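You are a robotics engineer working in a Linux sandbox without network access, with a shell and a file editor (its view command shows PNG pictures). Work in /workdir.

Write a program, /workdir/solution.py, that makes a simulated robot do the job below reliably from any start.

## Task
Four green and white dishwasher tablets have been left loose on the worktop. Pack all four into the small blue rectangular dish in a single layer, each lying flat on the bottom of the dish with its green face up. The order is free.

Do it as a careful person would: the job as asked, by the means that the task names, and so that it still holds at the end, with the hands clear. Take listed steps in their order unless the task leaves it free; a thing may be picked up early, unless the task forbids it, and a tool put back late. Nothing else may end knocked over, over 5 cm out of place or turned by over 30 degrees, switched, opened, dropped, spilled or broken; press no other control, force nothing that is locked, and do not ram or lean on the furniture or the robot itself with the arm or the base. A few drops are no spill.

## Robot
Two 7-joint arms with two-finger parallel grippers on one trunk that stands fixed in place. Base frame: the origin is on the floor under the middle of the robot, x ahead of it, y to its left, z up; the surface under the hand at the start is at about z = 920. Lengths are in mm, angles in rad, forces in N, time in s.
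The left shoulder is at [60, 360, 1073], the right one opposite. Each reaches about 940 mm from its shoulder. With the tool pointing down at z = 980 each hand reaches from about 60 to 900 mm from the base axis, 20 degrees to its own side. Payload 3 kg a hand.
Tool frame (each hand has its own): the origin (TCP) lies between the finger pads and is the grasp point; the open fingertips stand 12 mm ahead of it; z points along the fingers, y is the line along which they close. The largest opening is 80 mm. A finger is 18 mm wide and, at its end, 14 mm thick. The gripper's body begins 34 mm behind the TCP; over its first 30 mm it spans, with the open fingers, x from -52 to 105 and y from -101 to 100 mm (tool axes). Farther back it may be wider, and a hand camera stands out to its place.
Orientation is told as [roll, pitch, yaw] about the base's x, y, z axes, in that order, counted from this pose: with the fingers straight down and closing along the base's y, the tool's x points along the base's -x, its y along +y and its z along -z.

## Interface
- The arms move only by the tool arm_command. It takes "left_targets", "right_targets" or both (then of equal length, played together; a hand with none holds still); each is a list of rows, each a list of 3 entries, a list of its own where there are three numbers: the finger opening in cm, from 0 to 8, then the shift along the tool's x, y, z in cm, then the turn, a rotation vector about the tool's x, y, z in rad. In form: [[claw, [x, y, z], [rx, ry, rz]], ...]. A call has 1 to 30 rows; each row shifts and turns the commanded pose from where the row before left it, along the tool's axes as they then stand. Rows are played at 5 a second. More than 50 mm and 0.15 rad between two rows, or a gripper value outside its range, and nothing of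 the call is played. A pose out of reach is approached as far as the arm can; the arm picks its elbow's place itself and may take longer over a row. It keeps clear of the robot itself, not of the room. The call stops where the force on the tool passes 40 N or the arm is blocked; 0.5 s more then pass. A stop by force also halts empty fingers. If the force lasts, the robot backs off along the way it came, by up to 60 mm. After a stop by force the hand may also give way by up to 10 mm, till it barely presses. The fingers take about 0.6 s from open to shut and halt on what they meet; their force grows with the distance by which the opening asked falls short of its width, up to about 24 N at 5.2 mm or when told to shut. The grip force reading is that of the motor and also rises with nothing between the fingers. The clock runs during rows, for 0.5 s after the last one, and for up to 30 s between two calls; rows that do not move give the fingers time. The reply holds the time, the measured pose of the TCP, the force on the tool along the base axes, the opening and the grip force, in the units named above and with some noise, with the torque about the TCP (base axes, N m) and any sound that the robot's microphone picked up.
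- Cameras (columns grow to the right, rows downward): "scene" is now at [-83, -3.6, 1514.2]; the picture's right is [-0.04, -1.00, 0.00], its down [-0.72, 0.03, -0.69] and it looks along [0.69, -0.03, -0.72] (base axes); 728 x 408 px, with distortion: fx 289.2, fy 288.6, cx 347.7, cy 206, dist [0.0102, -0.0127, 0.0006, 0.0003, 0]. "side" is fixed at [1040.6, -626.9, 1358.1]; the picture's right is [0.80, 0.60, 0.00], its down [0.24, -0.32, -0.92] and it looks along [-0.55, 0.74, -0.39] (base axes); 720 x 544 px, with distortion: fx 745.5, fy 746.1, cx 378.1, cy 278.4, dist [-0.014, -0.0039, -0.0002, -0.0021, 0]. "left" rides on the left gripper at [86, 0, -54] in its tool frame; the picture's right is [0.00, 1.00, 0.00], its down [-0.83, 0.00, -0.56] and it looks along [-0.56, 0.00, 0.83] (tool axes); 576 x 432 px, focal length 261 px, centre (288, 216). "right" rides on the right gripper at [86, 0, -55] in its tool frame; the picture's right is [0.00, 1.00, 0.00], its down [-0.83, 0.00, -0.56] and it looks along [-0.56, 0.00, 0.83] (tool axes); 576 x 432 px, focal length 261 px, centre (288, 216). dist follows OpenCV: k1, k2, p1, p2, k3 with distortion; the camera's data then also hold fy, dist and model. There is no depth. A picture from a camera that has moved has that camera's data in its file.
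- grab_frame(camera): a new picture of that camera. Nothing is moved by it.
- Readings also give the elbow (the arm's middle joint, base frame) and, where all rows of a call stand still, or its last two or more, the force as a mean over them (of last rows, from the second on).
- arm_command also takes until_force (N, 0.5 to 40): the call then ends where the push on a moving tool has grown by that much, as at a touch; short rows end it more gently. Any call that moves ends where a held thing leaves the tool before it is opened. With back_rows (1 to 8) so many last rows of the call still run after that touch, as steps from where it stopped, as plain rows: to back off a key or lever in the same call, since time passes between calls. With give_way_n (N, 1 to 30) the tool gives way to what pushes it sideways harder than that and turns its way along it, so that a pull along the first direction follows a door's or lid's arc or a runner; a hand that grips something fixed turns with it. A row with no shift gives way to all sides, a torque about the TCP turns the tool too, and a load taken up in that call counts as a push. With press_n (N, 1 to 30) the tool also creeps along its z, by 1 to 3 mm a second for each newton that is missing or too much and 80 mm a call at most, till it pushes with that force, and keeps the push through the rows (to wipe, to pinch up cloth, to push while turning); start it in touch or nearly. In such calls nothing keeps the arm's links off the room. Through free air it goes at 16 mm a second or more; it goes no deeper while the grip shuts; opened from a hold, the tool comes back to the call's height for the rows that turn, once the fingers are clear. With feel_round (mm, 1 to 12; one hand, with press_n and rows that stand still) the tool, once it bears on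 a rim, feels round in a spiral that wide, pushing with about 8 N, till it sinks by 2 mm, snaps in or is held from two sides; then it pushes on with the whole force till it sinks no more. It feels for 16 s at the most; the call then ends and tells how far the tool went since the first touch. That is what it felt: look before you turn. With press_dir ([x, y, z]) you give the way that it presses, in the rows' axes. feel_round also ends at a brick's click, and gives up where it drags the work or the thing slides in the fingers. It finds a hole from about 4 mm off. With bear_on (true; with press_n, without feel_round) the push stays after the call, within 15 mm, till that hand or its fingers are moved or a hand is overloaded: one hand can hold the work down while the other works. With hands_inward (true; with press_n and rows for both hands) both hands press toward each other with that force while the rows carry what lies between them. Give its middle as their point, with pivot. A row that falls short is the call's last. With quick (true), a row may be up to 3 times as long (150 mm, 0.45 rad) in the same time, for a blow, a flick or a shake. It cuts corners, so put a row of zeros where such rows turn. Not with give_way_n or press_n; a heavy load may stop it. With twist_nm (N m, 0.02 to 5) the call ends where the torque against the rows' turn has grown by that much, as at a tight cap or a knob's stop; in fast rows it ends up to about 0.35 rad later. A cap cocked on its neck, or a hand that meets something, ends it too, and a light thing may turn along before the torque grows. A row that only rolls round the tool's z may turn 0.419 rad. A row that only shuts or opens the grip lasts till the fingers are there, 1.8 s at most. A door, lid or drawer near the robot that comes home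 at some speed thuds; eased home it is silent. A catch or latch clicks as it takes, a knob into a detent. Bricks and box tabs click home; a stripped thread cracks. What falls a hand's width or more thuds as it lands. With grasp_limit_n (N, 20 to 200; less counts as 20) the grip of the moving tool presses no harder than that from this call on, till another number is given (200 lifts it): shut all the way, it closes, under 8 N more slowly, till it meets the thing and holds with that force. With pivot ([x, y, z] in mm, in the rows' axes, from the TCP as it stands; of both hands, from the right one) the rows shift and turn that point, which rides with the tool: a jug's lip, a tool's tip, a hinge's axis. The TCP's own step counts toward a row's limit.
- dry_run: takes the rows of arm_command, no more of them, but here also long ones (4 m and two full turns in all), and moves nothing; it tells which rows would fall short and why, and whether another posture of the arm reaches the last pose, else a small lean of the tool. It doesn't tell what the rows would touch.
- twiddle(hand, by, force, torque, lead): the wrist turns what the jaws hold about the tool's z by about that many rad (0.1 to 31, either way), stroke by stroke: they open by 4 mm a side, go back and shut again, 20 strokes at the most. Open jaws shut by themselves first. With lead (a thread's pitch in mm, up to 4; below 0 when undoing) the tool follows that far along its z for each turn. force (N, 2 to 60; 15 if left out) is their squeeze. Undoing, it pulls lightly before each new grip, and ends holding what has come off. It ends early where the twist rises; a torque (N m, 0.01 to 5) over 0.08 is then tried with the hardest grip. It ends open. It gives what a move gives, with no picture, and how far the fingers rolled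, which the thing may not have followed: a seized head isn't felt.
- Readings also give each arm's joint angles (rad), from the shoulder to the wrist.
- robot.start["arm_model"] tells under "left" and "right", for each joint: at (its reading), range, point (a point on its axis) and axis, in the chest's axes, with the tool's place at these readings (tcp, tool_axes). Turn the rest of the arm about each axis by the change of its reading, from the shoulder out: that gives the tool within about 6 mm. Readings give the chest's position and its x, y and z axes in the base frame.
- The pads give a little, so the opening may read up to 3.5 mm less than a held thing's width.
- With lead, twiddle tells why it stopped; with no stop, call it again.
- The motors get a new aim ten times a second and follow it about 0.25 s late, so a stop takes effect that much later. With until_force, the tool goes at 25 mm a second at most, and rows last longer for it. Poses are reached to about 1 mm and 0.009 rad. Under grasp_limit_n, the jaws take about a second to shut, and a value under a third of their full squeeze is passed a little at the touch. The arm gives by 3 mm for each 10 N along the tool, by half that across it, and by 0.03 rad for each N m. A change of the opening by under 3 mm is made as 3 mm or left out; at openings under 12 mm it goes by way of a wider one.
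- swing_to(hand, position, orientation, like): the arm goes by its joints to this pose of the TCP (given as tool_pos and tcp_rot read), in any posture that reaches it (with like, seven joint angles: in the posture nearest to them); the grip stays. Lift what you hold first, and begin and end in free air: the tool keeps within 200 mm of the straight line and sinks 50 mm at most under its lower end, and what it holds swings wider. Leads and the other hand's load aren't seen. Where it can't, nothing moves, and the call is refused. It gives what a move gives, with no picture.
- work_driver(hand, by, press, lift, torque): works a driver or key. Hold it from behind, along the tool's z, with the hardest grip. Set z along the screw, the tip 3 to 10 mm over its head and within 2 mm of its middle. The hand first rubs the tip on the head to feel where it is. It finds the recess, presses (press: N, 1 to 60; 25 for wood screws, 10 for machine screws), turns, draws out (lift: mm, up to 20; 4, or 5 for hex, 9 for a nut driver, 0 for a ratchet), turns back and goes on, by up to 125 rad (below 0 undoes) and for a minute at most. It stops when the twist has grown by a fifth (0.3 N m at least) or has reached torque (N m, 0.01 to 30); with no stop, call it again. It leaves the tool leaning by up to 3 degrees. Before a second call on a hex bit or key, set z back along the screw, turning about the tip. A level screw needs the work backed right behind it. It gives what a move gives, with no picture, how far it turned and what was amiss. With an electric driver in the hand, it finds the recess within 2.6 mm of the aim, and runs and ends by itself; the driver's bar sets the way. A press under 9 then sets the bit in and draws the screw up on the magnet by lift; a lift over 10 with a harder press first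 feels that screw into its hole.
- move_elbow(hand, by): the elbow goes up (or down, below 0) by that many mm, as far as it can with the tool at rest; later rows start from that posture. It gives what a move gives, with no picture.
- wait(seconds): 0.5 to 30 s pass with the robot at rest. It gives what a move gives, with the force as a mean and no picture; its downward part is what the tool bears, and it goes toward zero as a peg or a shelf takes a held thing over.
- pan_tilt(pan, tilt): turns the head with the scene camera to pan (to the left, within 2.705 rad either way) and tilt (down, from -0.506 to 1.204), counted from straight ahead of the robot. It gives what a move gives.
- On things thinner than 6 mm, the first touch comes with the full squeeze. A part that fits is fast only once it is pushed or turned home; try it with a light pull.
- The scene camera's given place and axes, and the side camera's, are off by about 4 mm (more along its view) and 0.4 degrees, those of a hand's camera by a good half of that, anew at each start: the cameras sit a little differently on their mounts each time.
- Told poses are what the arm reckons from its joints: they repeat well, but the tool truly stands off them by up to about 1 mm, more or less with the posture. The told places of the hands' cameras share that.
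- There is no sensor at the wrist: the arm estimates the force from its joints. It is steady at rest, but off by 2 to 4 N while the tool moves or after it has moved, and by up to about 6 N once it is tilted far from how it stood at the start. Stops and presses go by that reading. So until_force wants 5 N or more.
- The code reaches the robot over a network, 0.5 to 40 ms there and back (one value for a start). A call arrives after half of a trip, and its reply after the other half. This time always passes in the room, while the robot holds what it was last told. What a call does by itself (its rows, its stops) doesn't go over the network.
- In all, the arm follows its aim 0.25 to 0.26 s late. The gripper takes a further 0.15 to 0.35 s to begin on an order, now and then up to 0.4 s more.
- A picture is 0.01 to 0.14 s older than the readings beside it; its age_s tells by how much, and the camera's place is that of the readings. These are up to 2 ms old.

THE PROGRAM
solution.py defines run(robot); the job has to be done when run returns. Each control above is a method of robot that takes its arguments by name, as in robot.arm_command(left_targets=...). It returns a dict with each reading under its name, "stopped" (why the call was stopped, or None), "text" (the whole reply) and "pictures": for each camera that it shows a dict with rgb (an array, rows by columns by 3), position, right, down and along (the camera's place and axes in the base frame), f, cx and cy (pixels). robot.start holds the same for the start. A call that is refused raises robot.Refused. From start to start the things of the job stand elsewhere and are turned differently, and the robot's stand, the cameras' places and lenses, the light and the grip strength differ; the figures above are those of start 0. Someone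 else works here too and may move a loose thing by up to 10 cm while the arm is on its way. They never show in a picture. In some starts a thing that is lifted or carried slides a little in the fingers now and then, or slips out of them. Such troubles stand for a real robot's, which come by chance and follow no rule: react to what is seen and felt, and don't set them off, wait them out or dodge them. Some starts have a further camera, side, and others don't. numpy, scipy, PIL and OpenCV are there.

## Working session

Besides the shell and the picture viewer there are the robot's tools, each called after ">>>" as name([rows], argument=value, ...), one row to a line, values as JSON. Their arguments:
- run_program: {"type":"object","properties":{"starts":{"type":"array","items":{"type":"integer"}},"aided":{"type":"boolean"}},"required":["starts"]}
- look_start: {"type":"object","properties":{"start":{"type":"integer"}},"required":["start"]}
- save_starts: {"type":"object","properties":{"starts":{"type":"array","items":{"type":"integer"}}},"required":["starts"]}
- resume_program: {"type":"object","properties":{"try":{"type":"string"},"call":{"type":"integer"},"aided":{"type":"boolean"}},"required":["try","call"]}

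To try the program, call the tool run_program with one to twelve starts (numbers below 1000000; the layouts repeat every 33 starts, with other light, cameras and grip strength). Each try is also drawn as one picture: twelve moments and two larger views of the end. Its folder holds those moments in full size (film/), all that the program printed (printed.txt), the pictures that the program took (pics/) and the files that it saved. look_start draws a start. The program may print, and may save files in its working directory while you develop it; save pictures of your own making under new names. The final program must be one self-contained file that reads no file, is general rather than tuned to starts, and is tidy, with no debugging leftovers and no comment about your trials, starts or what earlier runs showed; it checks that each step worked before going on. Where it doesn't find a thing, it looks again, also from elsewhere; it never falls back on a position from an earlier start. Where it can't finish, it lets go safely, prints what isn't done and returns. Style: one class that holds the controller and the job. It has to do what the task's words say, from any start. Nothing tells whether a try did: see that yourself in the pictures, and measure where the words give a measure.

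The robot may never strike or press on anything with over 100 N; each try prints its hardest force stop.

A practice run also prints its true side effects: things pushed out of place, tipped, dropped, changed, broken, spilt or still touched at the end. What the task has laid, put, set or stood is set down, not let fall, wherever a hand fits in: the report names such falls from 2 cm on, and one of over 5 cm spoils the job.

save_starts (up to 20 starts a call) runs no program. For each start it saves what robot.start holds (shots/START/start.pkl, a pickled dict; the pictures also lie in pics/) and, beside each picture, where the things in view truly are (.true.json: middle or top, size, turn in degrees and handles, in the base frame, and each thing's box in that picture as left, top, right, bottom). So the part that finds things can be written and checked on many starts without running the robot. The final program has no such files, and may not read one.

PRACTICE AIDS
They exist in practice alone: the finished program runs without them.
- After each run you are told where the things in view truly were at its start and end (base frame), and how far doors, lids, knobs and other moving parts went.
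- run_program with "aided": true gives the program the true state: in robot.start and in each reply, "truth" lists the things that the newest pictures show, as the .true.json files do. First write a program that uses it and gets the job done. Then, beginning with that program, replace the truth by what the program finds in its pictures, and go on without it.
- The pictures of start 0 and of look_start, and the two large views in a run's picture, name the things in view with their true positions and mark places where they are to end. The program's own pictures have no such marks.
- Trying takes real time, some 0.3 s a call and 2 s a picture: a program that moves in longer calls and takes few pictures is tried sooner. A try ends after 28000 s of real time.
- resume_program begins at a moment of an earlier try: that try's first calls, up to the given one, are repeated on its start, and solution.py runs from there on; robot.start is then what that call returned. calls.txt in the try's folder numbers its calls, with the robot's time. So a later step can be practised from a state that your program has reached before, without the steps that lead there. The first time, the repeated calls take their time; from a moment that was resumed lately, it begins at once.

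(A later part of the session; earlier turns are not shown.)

>>> run_program(starts=[231,232,233,234,235,236,237,238,239,240,241], aided=false)

```text
start 231: the program ran to its end; ended at 258 s after 135 calls; force stops 0; side effects: none; picture: runs/018_start231/film.png
truly, at the start (base frame, mm): dishwasher tablet middle [633.0, 173.0, 927.0], turned -18.0 degrees; tablet dish top [840.0, 33.0, 924.0], turned -89.0 degrees; dishwasher tablet middle [701.0, 64.0, 927.0], turned 107.0 degrees; dishwasher tablet middle [755.0, -73.0, 927.0], turned 179.0 degrees; dishwasher tablet middle [645.0, -211.0, 927.0], turned -41.0 degrees; dish brush middle [800.0, -230.0, 940.0], turned -88.0 degrees; spoon middle [798.0, 310.0, 929.0], turned -97.0 degrees; coffee tin lid middle [855.0, 155.0, 988.0], turned -90.0 degrees
truly, at the end (base frame, mm): dishwasher tablet middle [813.0, 58.0, 931.0], turned 19.0 degrees; tablet dish top [802.0, 28.0, 924.0], turned -71.0 degrees; dishwasher tablet middle [791.0, -1.0, 931.0], turned -161.0 degrees; dishwasher tablet middle [773.0, 45.0, 931.0], turned -161.0 degrees; dishwasher tablet middle [829.0, 12.0, 931.0], turned 18.0 degrees
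truly, parts that move: left hot plate heat dial turns from 210 (shut) to 0 (open) degrees: 210 at the start, 210 to 210 on the way, 210 at the end; kettle switch turns from 0 (shut) to 14 (open) degrees: 0 at the start, 0 to 0 on the way, 0 at the end; right hot plate heat dial turns from 210 (shut) to 0 (open) degrees: 210 at the start, 210 to 210 on the way, 210 at the end; kettle lid turns from 0 (shut) to 82 (open) degrees: -0 at the start, -0 to -0 on the way, -0 at the end; store cupboard drawer slides from 0 (shut) to 585 (open) mm: 0 at the start, 0 to 0 on the way, 0 at the end; top drawer slides from 0 (shut) to 585 (open) mm: 0 at the start, 0 to 0 on the way, 0 at the end
All four tablets lie flat in the dish, green face up.

start 232: the program ran to its end; ended at 149 s after 81 calls; force stops 0; side effects: none; picture: runs/018_start232/film.png
truly, at the start (base frame, mm): dishwasher tablet middle [607.0, 268.0, 927.0], turned -22.0 degrees; tablet dish top [701.0, 68.0, 924.0], turned 70.0 degrees; dishwasher tablet middle [565.0, 150.0, 927.0], turned -102.0 degrees; dishwasher tablet middle [566.0, -38.0, 927.0], turned 119.0 degrees; dishwasher tablet middle [558.0, -135.0, 927.0], turned -95.0 degrees; dish brush middle [700.0, -180.0, 940.0], turned -88.0 degrees; left hot plate heat dial middle [793.0, -40.0, 963.0], turned to 210.0 degrees (shut 210.0, open 0.0); right hot plate heat dial middle [793.0, -270.0, 963.0], turned to 210.0 degrees (shut 210.0, open 0.0); coffee tin lid middle [755.0, 205.0, 988.0], turned -90.0 degrees; spoon middle [698.0, 360.0, 929.0], turned -97.0 degrees; tablet dish middle [701.0, 68.0, 934.0], turned 70.0 degrees; ground coffee tin middle [755.0, 205.0, 955.0], turned -90.0 degrees; hot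 plate middle [935.0, -155.0, 962.0], turned -90.0 degrees; teaspoon middle [765.0, 375.0, 927.0], turned -76.0 degrees; kettle switch middle [843.0, 207.0, 958.0], turned to 0.0 degrees (shut 0.0, open 14.0); kettle lid middle [941.0, 259.0, 1135.0], turned to -0.0 degrees (shut 0.0, open 82.0)
truly, at the end (base frame, mm): dishwasher tablet middle [715.0, 51.0, 931.0], turned -20.0 degrees; tablet dish top [701.0, 68.0, 924.0], turned 70.0 degrees; dishwasher tablet middle [686.0, 30.0, 931.0], turned -20.0 degrees; dishwasher tablet middle [712.0, 98.0, 931.0], turned 39.0 degrees; dishwasher tablet middle [680.0, 68.0, 931.0], turned -20.0 degrees; spoon middle [698.0, 360.0, 929.0], turned -97.0 degrees; tumbler middle [705.0, 645.0, 966.0], turned -90.0 degrees; mug middle [748.0, 525.0, 967.0], turned 155.0 degrees
truly, parts that move: left hot plate heat dial turns from 210 (shut) to 0 (open) degrees: 210 at the start, 210 to 210 on the way, 210 at the end; right hot plate heat dial turns from 210 (shut) to 0 (open) degrees: 210 at the start, 210 to 210 on the way, 210 at the end; kettle switch turns from 0 (shut) to 14 (open) degrees: 0 at the start, 0 to 0 on the way, 0 at the end; kettle lid turns from 0 (shut) to 82 (open) degrees: -0 at the start, -0 to -0 on the way, -0 at the end; kitchen scale tare button slides from 0 (shut) to 2 (open) mm: -0 at the start, -0 to -0 on the way, -0 at the end; store cupboard drawer slides from 0 (shut) to 585 (open) mm: 0 at the start, 0 to 0 on the way, 0 at the end; top drawer slides from 0 (shut) to 585 (open) mm: 0 at the start, 0 to 0 on the way, 0 at the end
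All four tablets lie flat in the dish, green face up.

start 233: the program ran to its end; ended at 227 s after 146 calls; force stops 0; side effects: none; picture: runs/018_start233/film.png
truly, at the start (base frame, mm): dishwasher tablet middle [520.0, 100.0, 927.0], turned -90.0 degrees; tablet dish top [632.0, -40.0, 924.0], turned -42.0 degrees; dishwasher tablet middle [497.0, 30.0, 927.0], turned -69.0 degrees; dishwasher tablet middle [472.0, -69.0, 927.0], turned -153.0 degrees; dishwasher tablet middle [448.0, -119.0, 927.0], turned 0.0 degrees; dish brush middle [700.0, -280.0, 940.0], turned -88.0 degrees; spoon middle [698.0, 260.0, 929.0], turned -97.0 degrees; coffee tin lid middle [755.0, 105.0, 988.0], turned -90.0 degrees; mug middle [748.0, 425.0, 967.0], turned 155.0 degrees; right hot plate heat dial middle [793.0, -370.0, 963.0], turned to 210.0 degrees (shut 210.0, open 0.0); teaspoon middle [765.0, 275.0, 927.0], turned -76.0 degrees; kettle lid middle [941.0, 159.0, 1135.0], turned to -0.0 degrees (shut 0.0, open 82.0); ground coffee tin middle [755.0, 105.0, 955.0], turned -90.0 degrees; kitchen scale tare button middle [849.0, 330.0, 939.0], slid to -0.0 (shut 0.0, open 2.0); left hot plate heat dial middle [793.0, -140.0, 963.0], turned to 210.0 degrees (shut 210.0, open 0.0); tumbler middle [705.0, 545.0, 966.0], turned -90.0 degrees
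truly, at the end (base frame, mm): dishwasher tablet middle [645.0, -28.0, 931.0], turned -42.0 degrees; tablet dish top [632.0, -40.0, 924.0], turned -42.0 degrees; dishwasher tablet middle [621.0, -53.0, 931.0], turned -41.0 degrees; dishwasher tablet middle [601.0, -16.0, 931.0], turned -132.0 degrees; dishwasher tablet middle [660.0, -66.0, 931.0], turned 48.0 degrees; tumbler middle [705.0, 545.0, 966.0], turned -90.0 degrees; dish brush middle [700.0, -280.0, 940.0], turned -88.0 degrees; mug middle [748.0, 425.0, 967.0], turned 155.0 degrees; spoon middle [698.0, 260.0, 929.0], turned -97.0 degrees; espresso cup middle [755.0, 640.0, 948.0], turned -140.0 degrees
truly, parts that move: right hot plate heat dial turns from 210 (shut) to 0 (open) degrees: 210 at the start, 210 to 210 on the way, 210 at the end; kettle lid turns from 0 (shut) to 82 (open) degrees: -0 at the start, -0 to -0 on the way, -0 at the end; kitchen scale tare button slides from 0 (shut) to 2 (open) mm: -0 at the start, -0 to -0 on the way, -0 at the end; left hot plate heat dial turns from 210 (shut) to 0 (open) degrees: 210 at the start, 210 to 210 on the way, 210 at the end; kettle switch turns from 0 (shut) to 14 (open) degrees: 0 at the start, 0 to 0 on the way, 0 at the end; store cupboard drawer slides from 0 (shut) to 585 (open) mm: 0 at the start, 0 to 0 on the way, 0 at the end; top drawer slides from 0 (shut) to 585 (open) mm: 0 at the start, 0 to 0 on the way, 0 at the end
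All four tablets lie flat in the dish, green face up.

start 234: the program ran to its end; ended at 197 s after 118 calls; force stops 0; side effects: none; picture: runs/018_start234/film.png
truly, at the start (base frame, mm): dishwasher tablet middle [671.0, 272.0, 927.0], turned -23.0 degrees; tablet dish top [750.0, 72.0, 924.0], turned -14.0 degrees; dishwasher tablet middle [603.0, 183.0, 927.0], turned 48.0 degrees; dishwasher tablet middle [633.0, 54.0, 927.0], turned 25.0 degrees; dishwasher tablet middle [523.0, -69.0, 927.0], turned -61.0 degrees; dish brush middle [750.0, -180.0, 940.0], turned -88.0 degrees; spoon middle [748.0, 360.0, 929.0], turned -97.0 degrees; coffee tin lid middle [805.0, 205.0, 988.0], turned -90.0 degrees; ground coffee tin middle [805.0, 205.0, 955.0], turned -90.0 degrees; right hot plate heat dial middle [843.0, -270.0, 963.0], turned to 210.0 degrees (shut 210.0, open 0.0); left hot plate heat dial middle [843.0, -40.0, 963.0], turned to 210.0 degrees (shut 210.0, open 0.0); tablet dish middle [750.0, 72.0, 934.0], turned -14.0 degrees; teaspoon middle [815.0, 375.0, 927.0], turned -76.0 degrees
truly, at the end (base frame, mm): dishwasher tablet middle [711.0, 77.0, 931.0], turned -14.0 degrees; tablet dish top [750.0, 72.0, 924.0], turned -14.0 degrees; dishwasher tablet middle [776.0, 61.0, 931.0], turned 46.0 degrees; dishwasher tablet middle [742.0, 70.0, 931.0], turned -104.0 degrees; dishwasher tablet middle [740.0, 102.0, 931.0], turned -14.0 degrees; spoon middle [748.0, 360.0, 929.0], turned -97.0 degrees; tumbler middle [755.0, 645.0, 966.0], turned -90.0 degrees
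truly, parts that move: right hot plate heat dial turns from 210 (shut) to 0 (open) degrees: 210 at the start, 210 to 210 on the way, 210 at the end; left hot plate heat dial turns from 210 (shut) to 0 (open) degrees: 210 at the start, 210 to 210 on the way, 210 at the end; kettle switch turns from 0 (shut) to 14 (open) degrees: 0 at the start, 0 to 0 on the way, 0 at the end; kettle lid turns from 0 (shut) to 82 (open) degrees: -0 at the start, -0 to -0 on the way, -0 at the end; store cupboard drawer slides from 0 (shut) to 585 (open) mm: 0 at the start, 0 to 0 on the way, 0 at the end; top drawer slides from 0 (shut) to 585 (open) mm: 0 at the start, 0 to 0 on the way, 0 at the end
All four tablets lie flat in the dish, green face up.

start 235: the program ran to its end; ended at 189 s after 95 calls; force stops 0; side effects: none; picture: runs/018_start235/film.png
truly, at the start (base frame, mm): dishwasher tablet middle [555.0, 146.0, 927.0], turned -15.0 degrees; tablet dish top [715.0, 20.0, 924.0], turned -90.0 degrees; dishwasher tablet middle [587.0, 34.0, 927.0], turned 54.0 degrees; dishwasher tablet middle [584.0, -25.0, 927.0], turned 80.0 degrees; dishwasher tablet middle [424.0, -135.0, 927.0], turned 61.0 degrees; dish brush middle [700.0, -230.0, 940.0], turned -88.0 degrees; right hot plate heat dial middle [793.0, -320.0, 963.0], turned to 210.0 degrees (shut 210.0, open 0.0); left hot plate heat dial middle [793.0, -90.0, 963.0], turned to 210.0 degrees (shut 210.0, open 0.0); coffee tin lid middle [755.0, 155.0, 988.0], turned -90.0 degrees; tablet dish middle [715.0, 20.0, 934.0], turned -90.0 degrees; spoon middle [698.0, 310.0, 929.0], turned -97.0 degrees; ground coffee tin middle [755.0, 155.0, 955.0], turned -90.0 degrees; hot plate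 middle [935.0, -205.0, 962.0], turned -90.0 degrees; teaspoon middle [765.0, 325.0, 927.0], turned -76.0 degrees; kettle switch middle [843.0, 157.0, 958.0], turned to 0.0 degrees (shut 0.0, open 14.0); kettle lid middle [941.0, 209.0, 1135.0], turned to -0.0 degrees (shut 0.0, open 82.0)
truly, at the end (base frame, mm): dishwasher tablet middle [695.0, -6.0, 931.0], turned 0.0 degrees; tablet dish top [715.0, 20.0, 924.0], turned -90.0 degrees; dishwasher tablet middle [735.0, -4.0, 931.0], turned 1.0 degrees; dishwasher tablet middle [713.0, 63.0, 931.0], turned -169.0 degrees; dishwasher tablet middle [715.0, 30.0, 931.0], turned 10.0 degrees; tumbler middle [705.0, 595.0, 966.0], turned -90.0 degrees; mug middle [748.0, 475.0, 967.0], turned 155.0 degrees; spoon middle [698.0, 310.0, 929.0], turned -97.0 degrees; dish brush middle [700.0, -230.0, 940.0], turned -88.0 degrees
truly, parts that move: right hot plate heat dial turns from 210 (shut) to 0 (open) degrees: 210 at the start, 210 to 210 on the way, 210 at the end; left hot plate heat dial turns from 210 (shut) to 0 (open) degrees: 210 at the start, 210 to 210 on the way, 210 at the end; kettle switch turns from 0 (shut) to 14 (open) degrees: 0 at the start, 0 to 0 on the way, 0 at the end; kettle lid turns from 0 (shut) to 82 (open) degrees: -0 at the start, -0 to -0 on the way, -0 at the end; store cupboard drawer slides from 0 (shut) to 585 (open) mm: 0 at the start, 0 to 0 on the way, 0 at the end; top drawer slides from 0 (shut) to 585 (open) mm: 0 at the start, 0 to 0 on the way, 0 at the end; kitchen scale tare button slides from 0 (shut) to 2 (open) mm: -0 at the start, -0 to -0 on the way, -0 at the end
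All four tablets lie flat in the dish, green face up.

start 236: the program ran to its end; ended at 168 s after 94 calls; force stops 0; side effects: none; picture: runs/018_start236/film.png
truly, at the start (base frame, mm): dishwasher tablet middle [580.0, 249.0, 927.0], turned -103.0 degrees; tablet dish top [701.0, 56.0, 924.0], turned -134.0 degrees; dishwasher tablet middle [579.0, 158.0, 927.0], turned 90.0 degrees; dishwasher tablet middle [596.0, -58.0, 927.0], turned 113.0 degrees; dishwasher tablet middle [414.0, -98.0, 927.0], turned -113.0 degrees; dish brush middle [700.0, -180.0, 940.0], turned -88.0 degrees; right hot plate heat dial middle [793.0, -270.0, 963.0], turned to 210.0 degrees (shut 210.0, open 0.0); left hot plate heat dial middle [793.0, -40.0, 963.0], turned to 210.0 degrees (shut 210.0, open 0.0); spoon middle [698.0, 360.0, 929.0], turned -97.0 degrees; coffee tin lid middle [755.0, 205.0, 988.0], turned -90.0 degrees; tablet dish middle [701.0, 56.0, 934.0], turned -134.0 degrees; ground coffee tin middle [755.0, 205.0, 955.0], turned -90.0 degrees; teaspoon middle [765.0, 375.0, 927.0], turned -76.0 degrees; hot plate middle [935.0, -155.0, 962.0], turned -90.0 degrees
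truly, at the end (base frame, mm): dishwasher tablet middle [706.0, 40.0, 931.0], turned -45.0 degrees; tablet dish top [701.0, 56.0, 924.0], turned -134.0 degrees; dishwasher tablet middle [681.0, 67.0, 931.0], turned 46.0 degrees; dishwasher tablet middle [670.0, 25.0, 931.0], turned 136.0 degrees; dishwasher tablet middle [724.0, 76.0, 931.0], turned 26.0 degrees; spoon middle [698.0, 360.0, 929.0], turned -97.0 degrees; tumbler middle [705.0, 645.0, 966.0], turned -90.0 degrees; mug middle [748.0, 525.0, 967.0], turned 155.0 degrees
truly, parts that move: right hot plate heat dial turns from 210 (shut) to 0 (open) degrees: 210 at the start, 210 to 210 on the way, 210 at the end; left hot plate heat dial turns from 210 (shut) to 0 (open) degrees: 210 at the start, 210 to 210 on the way, 210 at the end; kettle switch turns from 0 (shut) to 14 (open) degrees: 0 at the start, 0 to 0 on the way, 0 at the end; kettle lid turns from 0 (shut) to 82 (open) degrees: -0 at the start, -0 to -0 on the way, -0 at the end; store cupboard drawer slides from 0 (shut) to 585 (open) mm: 0 at the start, 0 to 0 on the way, 0 at the end; top drawer slides from 0 (shut) to 585 (open) mm: 0 at the start, 0 to 0 on the way, 0 at the end; kitchen scale tare button slides from 0 (shut) to 2 (open) mm: -0 at the start, -0 to -0 on the way, -0 at the end
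All four tablets lie flat in the dish, green face up.

start 237: the program ran to its end; ended at 152 s after 81 calls; force stops 0; side effects: none; picture: runs/018_start237/film.png
truly, at the start (base frame, mm): dishwasher tablet middle [552.0, 190.0, 927.0], turned 40.0 degrees; tablet dish top [729.0, 66.0, 924.0], turned -163.0 degrees; dishwasher tablet middle [545.0, 63.0, 927.0], turned 179.0 degrees; dishwasher tablet middle [612.0, -6.0, 927.0], turned -154.0 degrees; dishwasher tablet middle [611.0, -199.0, 927.0], turned -84.0 degrees; dish brush middle [750.0, -180.0, 940.0], turned -88.0 degrees; spoon middle [748.0, 360.0, 929.0], turned -97.0 degrees; coffee tin lid middle [805.0, 205.0, 988.0], turned -90.0 degrees; ground coffee tin middle [805.0, 205.0, 955.0], turned -90.0 degrees; right hot plate heat dial middle [843.0, -270.0, 963.0], turned to 210.0 degrees (shut 210.0, open 0.0); teaspoon middle [815.0, 375.0, 927.0], turned -76.0 degrees; tablet dish middle [729.0, 66.0, 934.0], turned -163.0 degrees; left hot plate heat dial middle [843.0, -40.0, 963.0], turned to 210.0 degrees (shut 210.0, open 0.0); kettle switch middle [893.0, 207.0, 958.0], turned to 0.0 degrees (shut 0.0, open 14.0); mug middle [798.0, 525.0, 967.0], turned 155.0 degrees; kettle lid middle [991.0, 259.0, 1135.0], turned to -0.0 degrees (shut 0.0, open 82.0)
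truly, at the end (base frame, mm): dishwasher tablet middle [734.0, 51.0, 931.0], turned 27.0 degrees; tablet dish top [729.0, 66.0, 924.0], turned -163.0 degrees; dishwasher tablet middle [723.0, 85.0, 931.0], turned -163.0 degrees; dishwasher tablet middle [767.0, 79.0, 931.0], turned 108.0 degrees; dishwasher tablet middle [690.0, 57.0, 931.0], turned -73.0 degrees; spoon middle [748.0, 360.0, 929.0], turned -97.0 degrees; tumbler middle [755.0, 645.0, 966.0], turned -90.0 degrees
truly, parts that move: right hot plate heat dial turns from 210 (shut) to 0 (open) degrees: 210 at the start, 210 to 210 on the way, 210 at the end; left hot plate heat dial turns from 210 (shut) to 0 (open) degrees: 210 at the start, 210 to 210 on the way, 210 at the end; kettle switch turns from 0 (shut) to 14 (open) degrees: 0 at the start, 0 to 0 on the way, 0 at the end; kettle lid turns from 0 (shut) to 82 (open) degrees: -0 at the start, -0 to -0 on the way, -0 at the end; store cupboard drawer slides from 0 (shut) to 585 (open) mm: 0 at the start, 0 to 0 on the way, 0 at the end; top drawer slides from 0 (shut) to 585 (open) mm: 0 at the start, 0 to 0 on the way, 0 at the end; kitchen scale tare button slides from 0 (shut) to 2 (open) mm: -0 at the start, -0 to -0 on the way, -0 at the end
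All four tablets lie flat in the dish, green face up.

start 238: the program ran to its end; ended at 244 s after 135 calls; force stops 0; side effects: none; picture: runs/018_start238/film.png
truly, at the start (base frame, mm): dishwasher tablet middle [684.0, 325.0, 927.0], turned -165.0 degrees; tablet dish top [785.0, 83.0, 924.0], turned 87.0 degrees; dishwasher tablet middle [666.0, 124.0, 927.0], turned 10.0 degrees; dishwasher tablet middle [574.0, 52.0, 927.0], turned 153.0 degrees; dishwasher tablet middle [521.0, -12.0, 927.0], turned -150.0 degrees; dish brush middle [750.0, -180.0, 940.0], turned -88.0 degrees; right hot plate heat dial middle [843.0, -270.0, 963.0], turned to 210.0 degrees (shut 210.0, open 0.0); left hot plate heat dial middle [843.0, -40.0, 963.0], turned to 210.0 degrees (shut 210.0, open 0.0); spoon middle [748.0, 360.0, 929.0], turned -97.0 degrees; mug middle [798.0, 525.0, 967.0], turned 155.0 degrees; tablet dish middle [785.0, 83.0, 934.0], turned 87.0 degrees; teaspoon middle [815.0, 375.0, 927.0], turned -76.0 degrees; coffee tin lid middle [805.0, 205.0, 988.0], turned -90.0 degrees; tumbler middle [755.0, 645.0, 966.0], turned -90.0 degrees; ground coffee tin middle [805.0, 205.0, 955.0], turned -90.0 degrees; hot plate middle [985.0, -155.0, 962.0], turned -90.0 degrees
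truly, at the end (base frame, mm): dishwasher tablet middle [737.0, 116.0, 931.0], turned -167.0 degrees; tablet dish top [748.0, 76.0, 924.0], turned 104.0 degrees; dishwasher tablet middle [762.0, 87.0, 931.0], turned 14.0 degrees; dishwasher tablet middle [726.0, 76.0, 931.0], turned 104.0 degrees; dishwasher tablet middle [758.0, 42.0, 931.0], turned 124.0 degrees; spoon middle [748.0, 360.0, 929.0], turned -97.0 degrees; tumbler middle [755.0, 645.0, 966.0], turned -90.0 degrees
truly, parts that move: right hot plate heat dial turns from 210 (shut) to 0 (open) degrees: 210 at the start, 210 to 210 on the way, 210 at the end; left hot plate heat dial turns from 210 (shut) to 0 (open) degrees: 210 at the start, 210 to 210 on the way, 210 at the end; store cupboard drawer slides from 0 (shut) to 585 (open) mm: 0 at the start, 0 to 0 on the way, 0 at the end; kettle switch turns from 0 (shut) to 14 (open) degrees: 0 at the start, 0 to 0 on the way, 0 at the end; kettle lid turns from 0 (shut) to 82 (open) degrees: -0 at the start, -0 to -0 on the way, -0 at the end; top drawer slides from 0 (shut) to 585 (open) mm: 0 at the start, 0 to 0 on the way, 0 at the end; kitchen scale tare button slides from 0 (shut) to 2 (open) mm: -0 at the start, -0 to -0 on the way, -0 at the end; second drawer slides from 0 (shut) to 585 (open) mm: 0 at the start, 0 to 0 on the way, 0 at the end
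All four tablets lie flat in the dish, green face up.

start 239: the program ran to its end; ended at 146 s after 81 calls; force stops 0; side effects: none; picture: runs/018_start239/film.png
truly, at the start (base frame, mm): dishwasher tablet middle [520.0, 200.0, 927.0], turned -90.0 degrees; tablet dish top [613.0, 67.0, 924.0], turned -79.0 degrees; dishwasher tablet middle [590.0, 170.0, 927.0], turned 160.0 degrees; dishwasher tablet middle [495.0, 8.0, 927.0], turned -160.0 degrees; dishwasher tablet middle [594.0, -118.0, 927.0], turned -118.0 degrees; dish brush middle [700.0, -180.0, 940.0], turned -88.0 degrees; right hot plate heat dial middle [793.0, -270.0, 963.0], turned to 210.0 degrees (shut 210.0, open 0.0); left hot plate heat dial middle [793.0, -40.0, 963.0], turned to 210.0 degrees (shut 210.0, open 0.0); spoon middle [698.0, 360.0, 929.0], turned -97.0 degrees; coffee tin lid middle [755.0, 205.0, 988.0], turned -90.0 degrees; hot plate middle [935.0, -155.0, 962.0], turned -90.0 degrees; tablet dish middle [613.0, 67.0, 934.0], turned -79.0 degrees; ground coffee tin middle [755.0, 205.0, 955.0], turned -90.0 degrees; teaspoon middle [765.0, 375.0, 927.0], turned -76.0 degrees; mug middle [748.0, 525.0, 967.0], turned 155.0 degrees; kettle switch middle [843.0, 207.0, 958.0], turned to 0.0 degrees (shut 0.0, open 14.0)
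truly, at the end (base frame, mm): dishwasher tablet middle [596.0, 65.0, 931.0], turned -79.0 degrees; tablet dish top [613.0, 67.0, 924.0], turned -79.0 degrees; dishwasher tablet middle [604.0, 106.0, 931.0], turned -169.0 degrees; dishwasher tablet middle [631.0, 70.0, 931.0], turned -79.0 degrees; dishwasher tablet middle [618.0, 31.0, 931.0], turned 11.0 degrees; spoon middle [698.0, 360.0, 929.0], turned -97.0 degrees; tumbler middle [705.0, 645.0, 966.0], turned -90.0 degrees; mug middle [748.0, 525.0, 967.0], turned 155.0 degrees
truly, parts that move: right hot plate heat dial turns from 210 (shut) to 0 (open) degrees: 210 at the start, 210 to 210 on the way, 210 at the end; left hot plate heat dial turns from 210 (shut) to 0 (open) degrees: 210 at the start, 210 to 210 on the way, 210 at the end; kettle switch turns from 0 (shut) to 14 (open) degrees: 0 at the start, 0 to 0 on the way, 0 at the end; store cupboard drawer slides from 0 (shut) to 585 (open) mm: 0 at the start, 0 to 0 on the way, 0 at the end; kettle lid turns from 0 (shut) to 82 (open) degrees: -0 at the start, -0 to -0 on the way, -0 at the end; top drawer slides from 0 (shut) to 585 (open) mm: 0 at the start, 0 to 0 on the way, 0 at the end; kitchen scale tare button slides from 0 (shut) to 2 (open) mm: -0 at the start, -0 to -0 on the way, -0 at the end
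All four tablets lie flat in the dish, green face up.

start 240: the program ran to its end; ended at 175 s after 95 calls; force stops 0; side effects: none; picture: runs/018_start240/film.png
truly, at the start (base frame, mm): dishwasher tablet middle [587.0, 211.0, 927.0], turned -130.0 degrees; tablet dish top [715.0, 20.0, 924.0], turned -90.0 degrees; dishwasher tablet middle [559.0, 14.0, 927.0], turned -152.0 degrees; dishwasher tablet middle [615.0, -25.0, 927.0], turned -43.0 degrees; dishwasher tablet middle [517.0, -184.0, 927.0], turned -18.0 degrees; coffee tin lid middle [755.0, 155.0, 988.0], turned -90.0 degrees; dish brush middle [700.0, -230.0, 940.0], turned -88.0 degrees; spoon middle [698.0, 310.0, 929.0], turned -97.0 degrees; ground coffee tin middle [755.0, 155.0, 955.0], turned -90.0 degrees; right hot plate heat dial middle [793.0, -320.0, 963.0], turned to 210.0 degrees (shut 210.0, open 0.0); tablet dish middle [715.0, 20.0, 934.0], turned -90.0 degrees; teaspoon middle [765.0, 325.0, 927.0], turned -76.0 degrees; left hot plate heat dial middle [793.0, -90.0, 963.0], turned to 210.0 degrees (shut 210.0, open 0.0); kettle switch middle [843.0, 157.0, 958.0], turned to 0.0 degrees (shut 0.0, open 14.0); kettle lid middle [941.0, 209.0, 1135.0], turned to -0.0 degrees (shut 0.0, open 82.0); mug middle [748.0, 475.0, 967.0], turned 155.0 degrees
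truly, at the end (base frame, mm): dishwasher tablet middle [735.0, -5.0, 931.0], turned 180.0 degrees; tablet dish top [715.0, 20.0, 924.0], turned -90.0 degrees; dishwasher tablet middle [714.0, 29.0, 931.0], turned -170.0 degrees; dishwasher tablet middle [712.0, 60.0, 931.0], turned 10.0 degrees; dishwasher tablet middle [696.0, -6.0, 931.0], turned 0.0 degrees; tumbler middle [705.0, 595.0, 966.0], turned -90.0 degrees; mug middle [748.0, 475.0, 967.0], turned 155.0 degrees; spoon middle [698.0, 310.0, 929.0], turned -97.0 degrees; dish brush middle [700.0, -230.0, 940.0], turned -88.0 degrees
truly, parts that move: right hot plate heat dial turns from 210 (shut) to 0 (open) degrees: 210 at the start, 210 to 210 on the way, 210 at the end; left hot plate heat dial turns from 210 (shut) to 0 (open) degrees: 210 at the start, 210 to 210 on the way, 210 at the end; kettle switch turns from 0 (shut) to 14 (open) degrees: 0 at the start, 0 to 0 on the way, 0 at the end; kettle lid turns from 0 (shut) to 82 (open) degrees: -0 at the start, -0 to -0 on the way, -0 at the end; store cupboard drawer slides from 0 (shut) to 585 (open) mm: 0 at the start, 0 to 0 on the way, 0 at the end; top drawer slides from 0 (shut) to 585 (open) mm: 0 at the start, 0 to 0 on the way, 0 at the end; kitchen scale tare button slides from 0 (shut) to 2 (open) mm: -0 at the start, -0 to -0 on the way, -0 at the end
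All four tablets lie flat in the dish, green face up.

start 241: the program ran to its end; ended at 150 s after 82 calls; force stops 0; side effects: none; picture: runs/018_start241/film.png
truly, at the start (base frame, mm): dishwasher tablet middle [638.0, 180.0, 927.0], turned -53.0 degrees; tablet dish top [684.0, 26.0, 924.0], turned 26.0 degrees; dishwasher tablet middle [547.0, 16.0, 927.0], turned -106.0 degrees; dishwasher tablet middle [557.0, -36.0, 927.0], turned -19.0 degrees; dishwasher tablet middle [466.0, -113.0, 927.0], turned 31.0 degrees; tablet dish middle [684.0, 26.0, 934.0], turned 26.0 degrees; dish brush middle [750.0, -230.0, 940.0], turned -88.0 degrees; coffee tin lid middle [805.0, 155.0, 988.0], turned -90.0 degrees; spoon middle [748.0, 310.0, 929.0], turned -97.0 degrees; ground coffee tin middle [805.0, 155.0, 955.0], turned -90.0 degrees; left hot plate heat dial middle [843.0, -90.0, 963.0], turned to 210.0 degrees (shut 210.0, open 0.0); teaspoon middle [815.0, 325.0, 927.0], turned -76.0 degrees; right hot plate heat dial middle [843.0, -320.0, 963.0], turned to 210.0 degrees (shut 210.0, open 0.0); mug middle [798.0, 475.0, 967.0], turned 155.0 degrees; kettle switch middle [893.0, 157.0, 958.0], turned to 0.0 degrees (shut 0.0, open 14.0); kettle lid middle [991.0, 209.0, 1135.0], turned to -0.0 degrees (shut 0.0, open 82.0)
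truly, at the end (base frame, mm): dishwasher tablet middle [676.0, 42.0, 931.0], turned -154.0 degrees; tablet dish top [684.0, 26.0, 924.0], turned 26.0 degrees; dishwasher tablet middle [649.0, 9.0, 931.0], turned -64.0 degrees; dishwasher tablet middle [720.0, 42.0, 931.0], turned -64.0 degrees; dishwasher tablet middle [692.0, 10.0, 931.0], turned 26.0 degrees; tumbler middle [755.0, 595.0, 966.0], turned -90.0 degrees
truly, parts that move: left hot plate heat dial turns from 210 (shut) to 0 (open) degrees: 210 at the start, 210 to 210 on the way, 210 at the end; right hot plate heat dial turns from 210 (shut) to 0 (open) degrees: 210 at the start, 210 to 210 on the way, 210 at the end; kettle switch turns from 0 (shut) to 14 (open) degrees: 0 at the start, 0 to 0 on the way, 0 at the end; kettle lid turns from 0 (shut) to 82 (open) degrees: -0 at the start, -0 to -0 on the way, -0 at the end; store cupboard drawer slides from 0 (shut) to 585 (open) mm: 0 at the start, 0 to 0 on the way, 0 at the end; top drawer slides from 0 (shut) to 585 (open) mm: 0 at the start, 0 to 0 on the way, 0 at the end; second drawer slides from 0 (shut) to 585 (open) mm: 0 at the start, 0 to 0 on the way, 0 at the end
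All four tablets lie flat in the dish, green face up.
```

View /workdir/runs/018_start233/film.png

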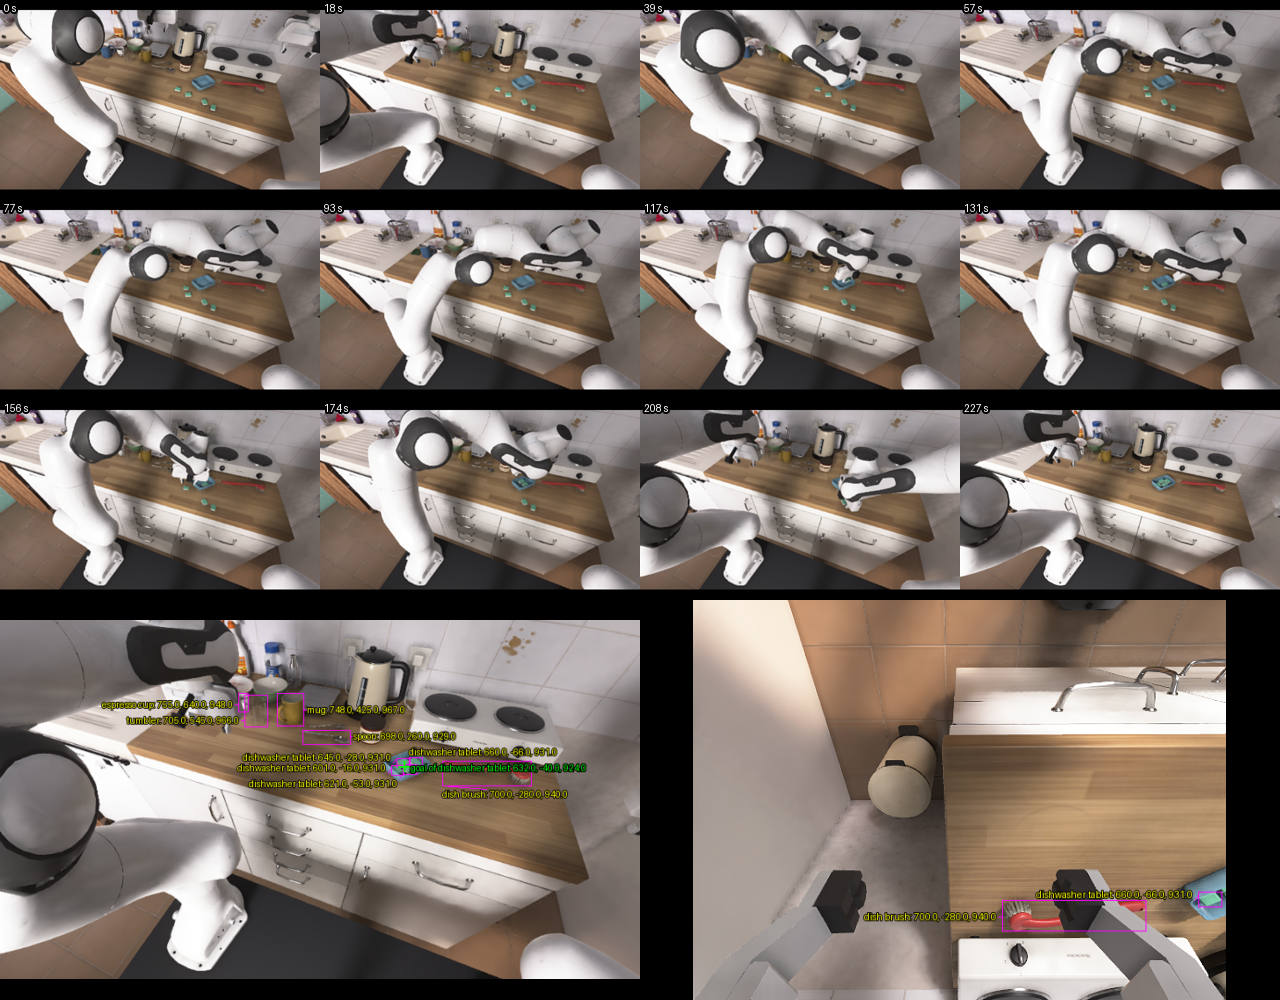

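```bash
cd /workdir; ls runs/018_start233 runs/018_start233/film; ls runs/018_start233/pics | tail -6; grep -n -i -E "stop|left the|thud|sound" runs/018_start233/calls.txt | head; head -5 runs/018_start233/calls.txt | cut -c1-250
```

```text
runs/018_start233:
calls.txt
film
film.png
pics
printed.txt
solution.py

runs/018_start233/film:
00_0s.png
01_18s.png
02_39s.png
03_57s.png
04_77s.png
05_93s.png
06_117s.png
07_131s.png
08_156s.png
09_174s.png
10_208s.png
11_227s.png
162_right.json
162_right.png
169_right.json
169_right.png
171_right.json
171_right.png
1 2.5 s arm_command
2 4.9 s arm_command
3 4.9 s grab_frame
4 8.5 s arm_command
5 8.5 s grab_frame
```

```bash
cd /workdir; cat > dev/ends.py <<'E'
import sys,glob,os,cv2,numpy as np
tiles=[]
for d in sorted(glob.glob('/workdir/runs/'+sys.argv[1])):
    f=sorted(glob.glob(d+'/pics/*.png'))[-1]
    im=cv2.imread(f); b,g,r=[im[...,k].astype(int) for k in range(3)]
    m=((b-r)>35).astype(np.uint8); m=cv2.morphologyEx(m,cv2.MORPH_CLOSE,np.ones((15,15)))
    n,l,st,c=cv2.connectedComponentsWithStats(m)
    k=1+st[1:,4].argmax(); x,y=c[k].astype(int)
    p=cv2.copyMakeBorder(im,110,110,110,110,cv2.BORDER_CONSTANT)[y+10:y+210,x+10:x+210]
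    p=cv2.resize(p,(300,300),interpolation=cv2.INTER_CUBIC)
    cv2.putText(p,d.split('start')[-1],(5,22),0,0.7,(255,255,255),2); tiles.append(p)
while len(tiles)%4: tiles.append(np.zeros_like(tiles[0]))
cv2.imwrite('/tmp/a.png',np.vstack([np.hstack(tiles[i:i+4]) for i in range(0,len(tiles),4)]))
E
python3 dev/ends.py '018*'
```

```text
(no output)
```

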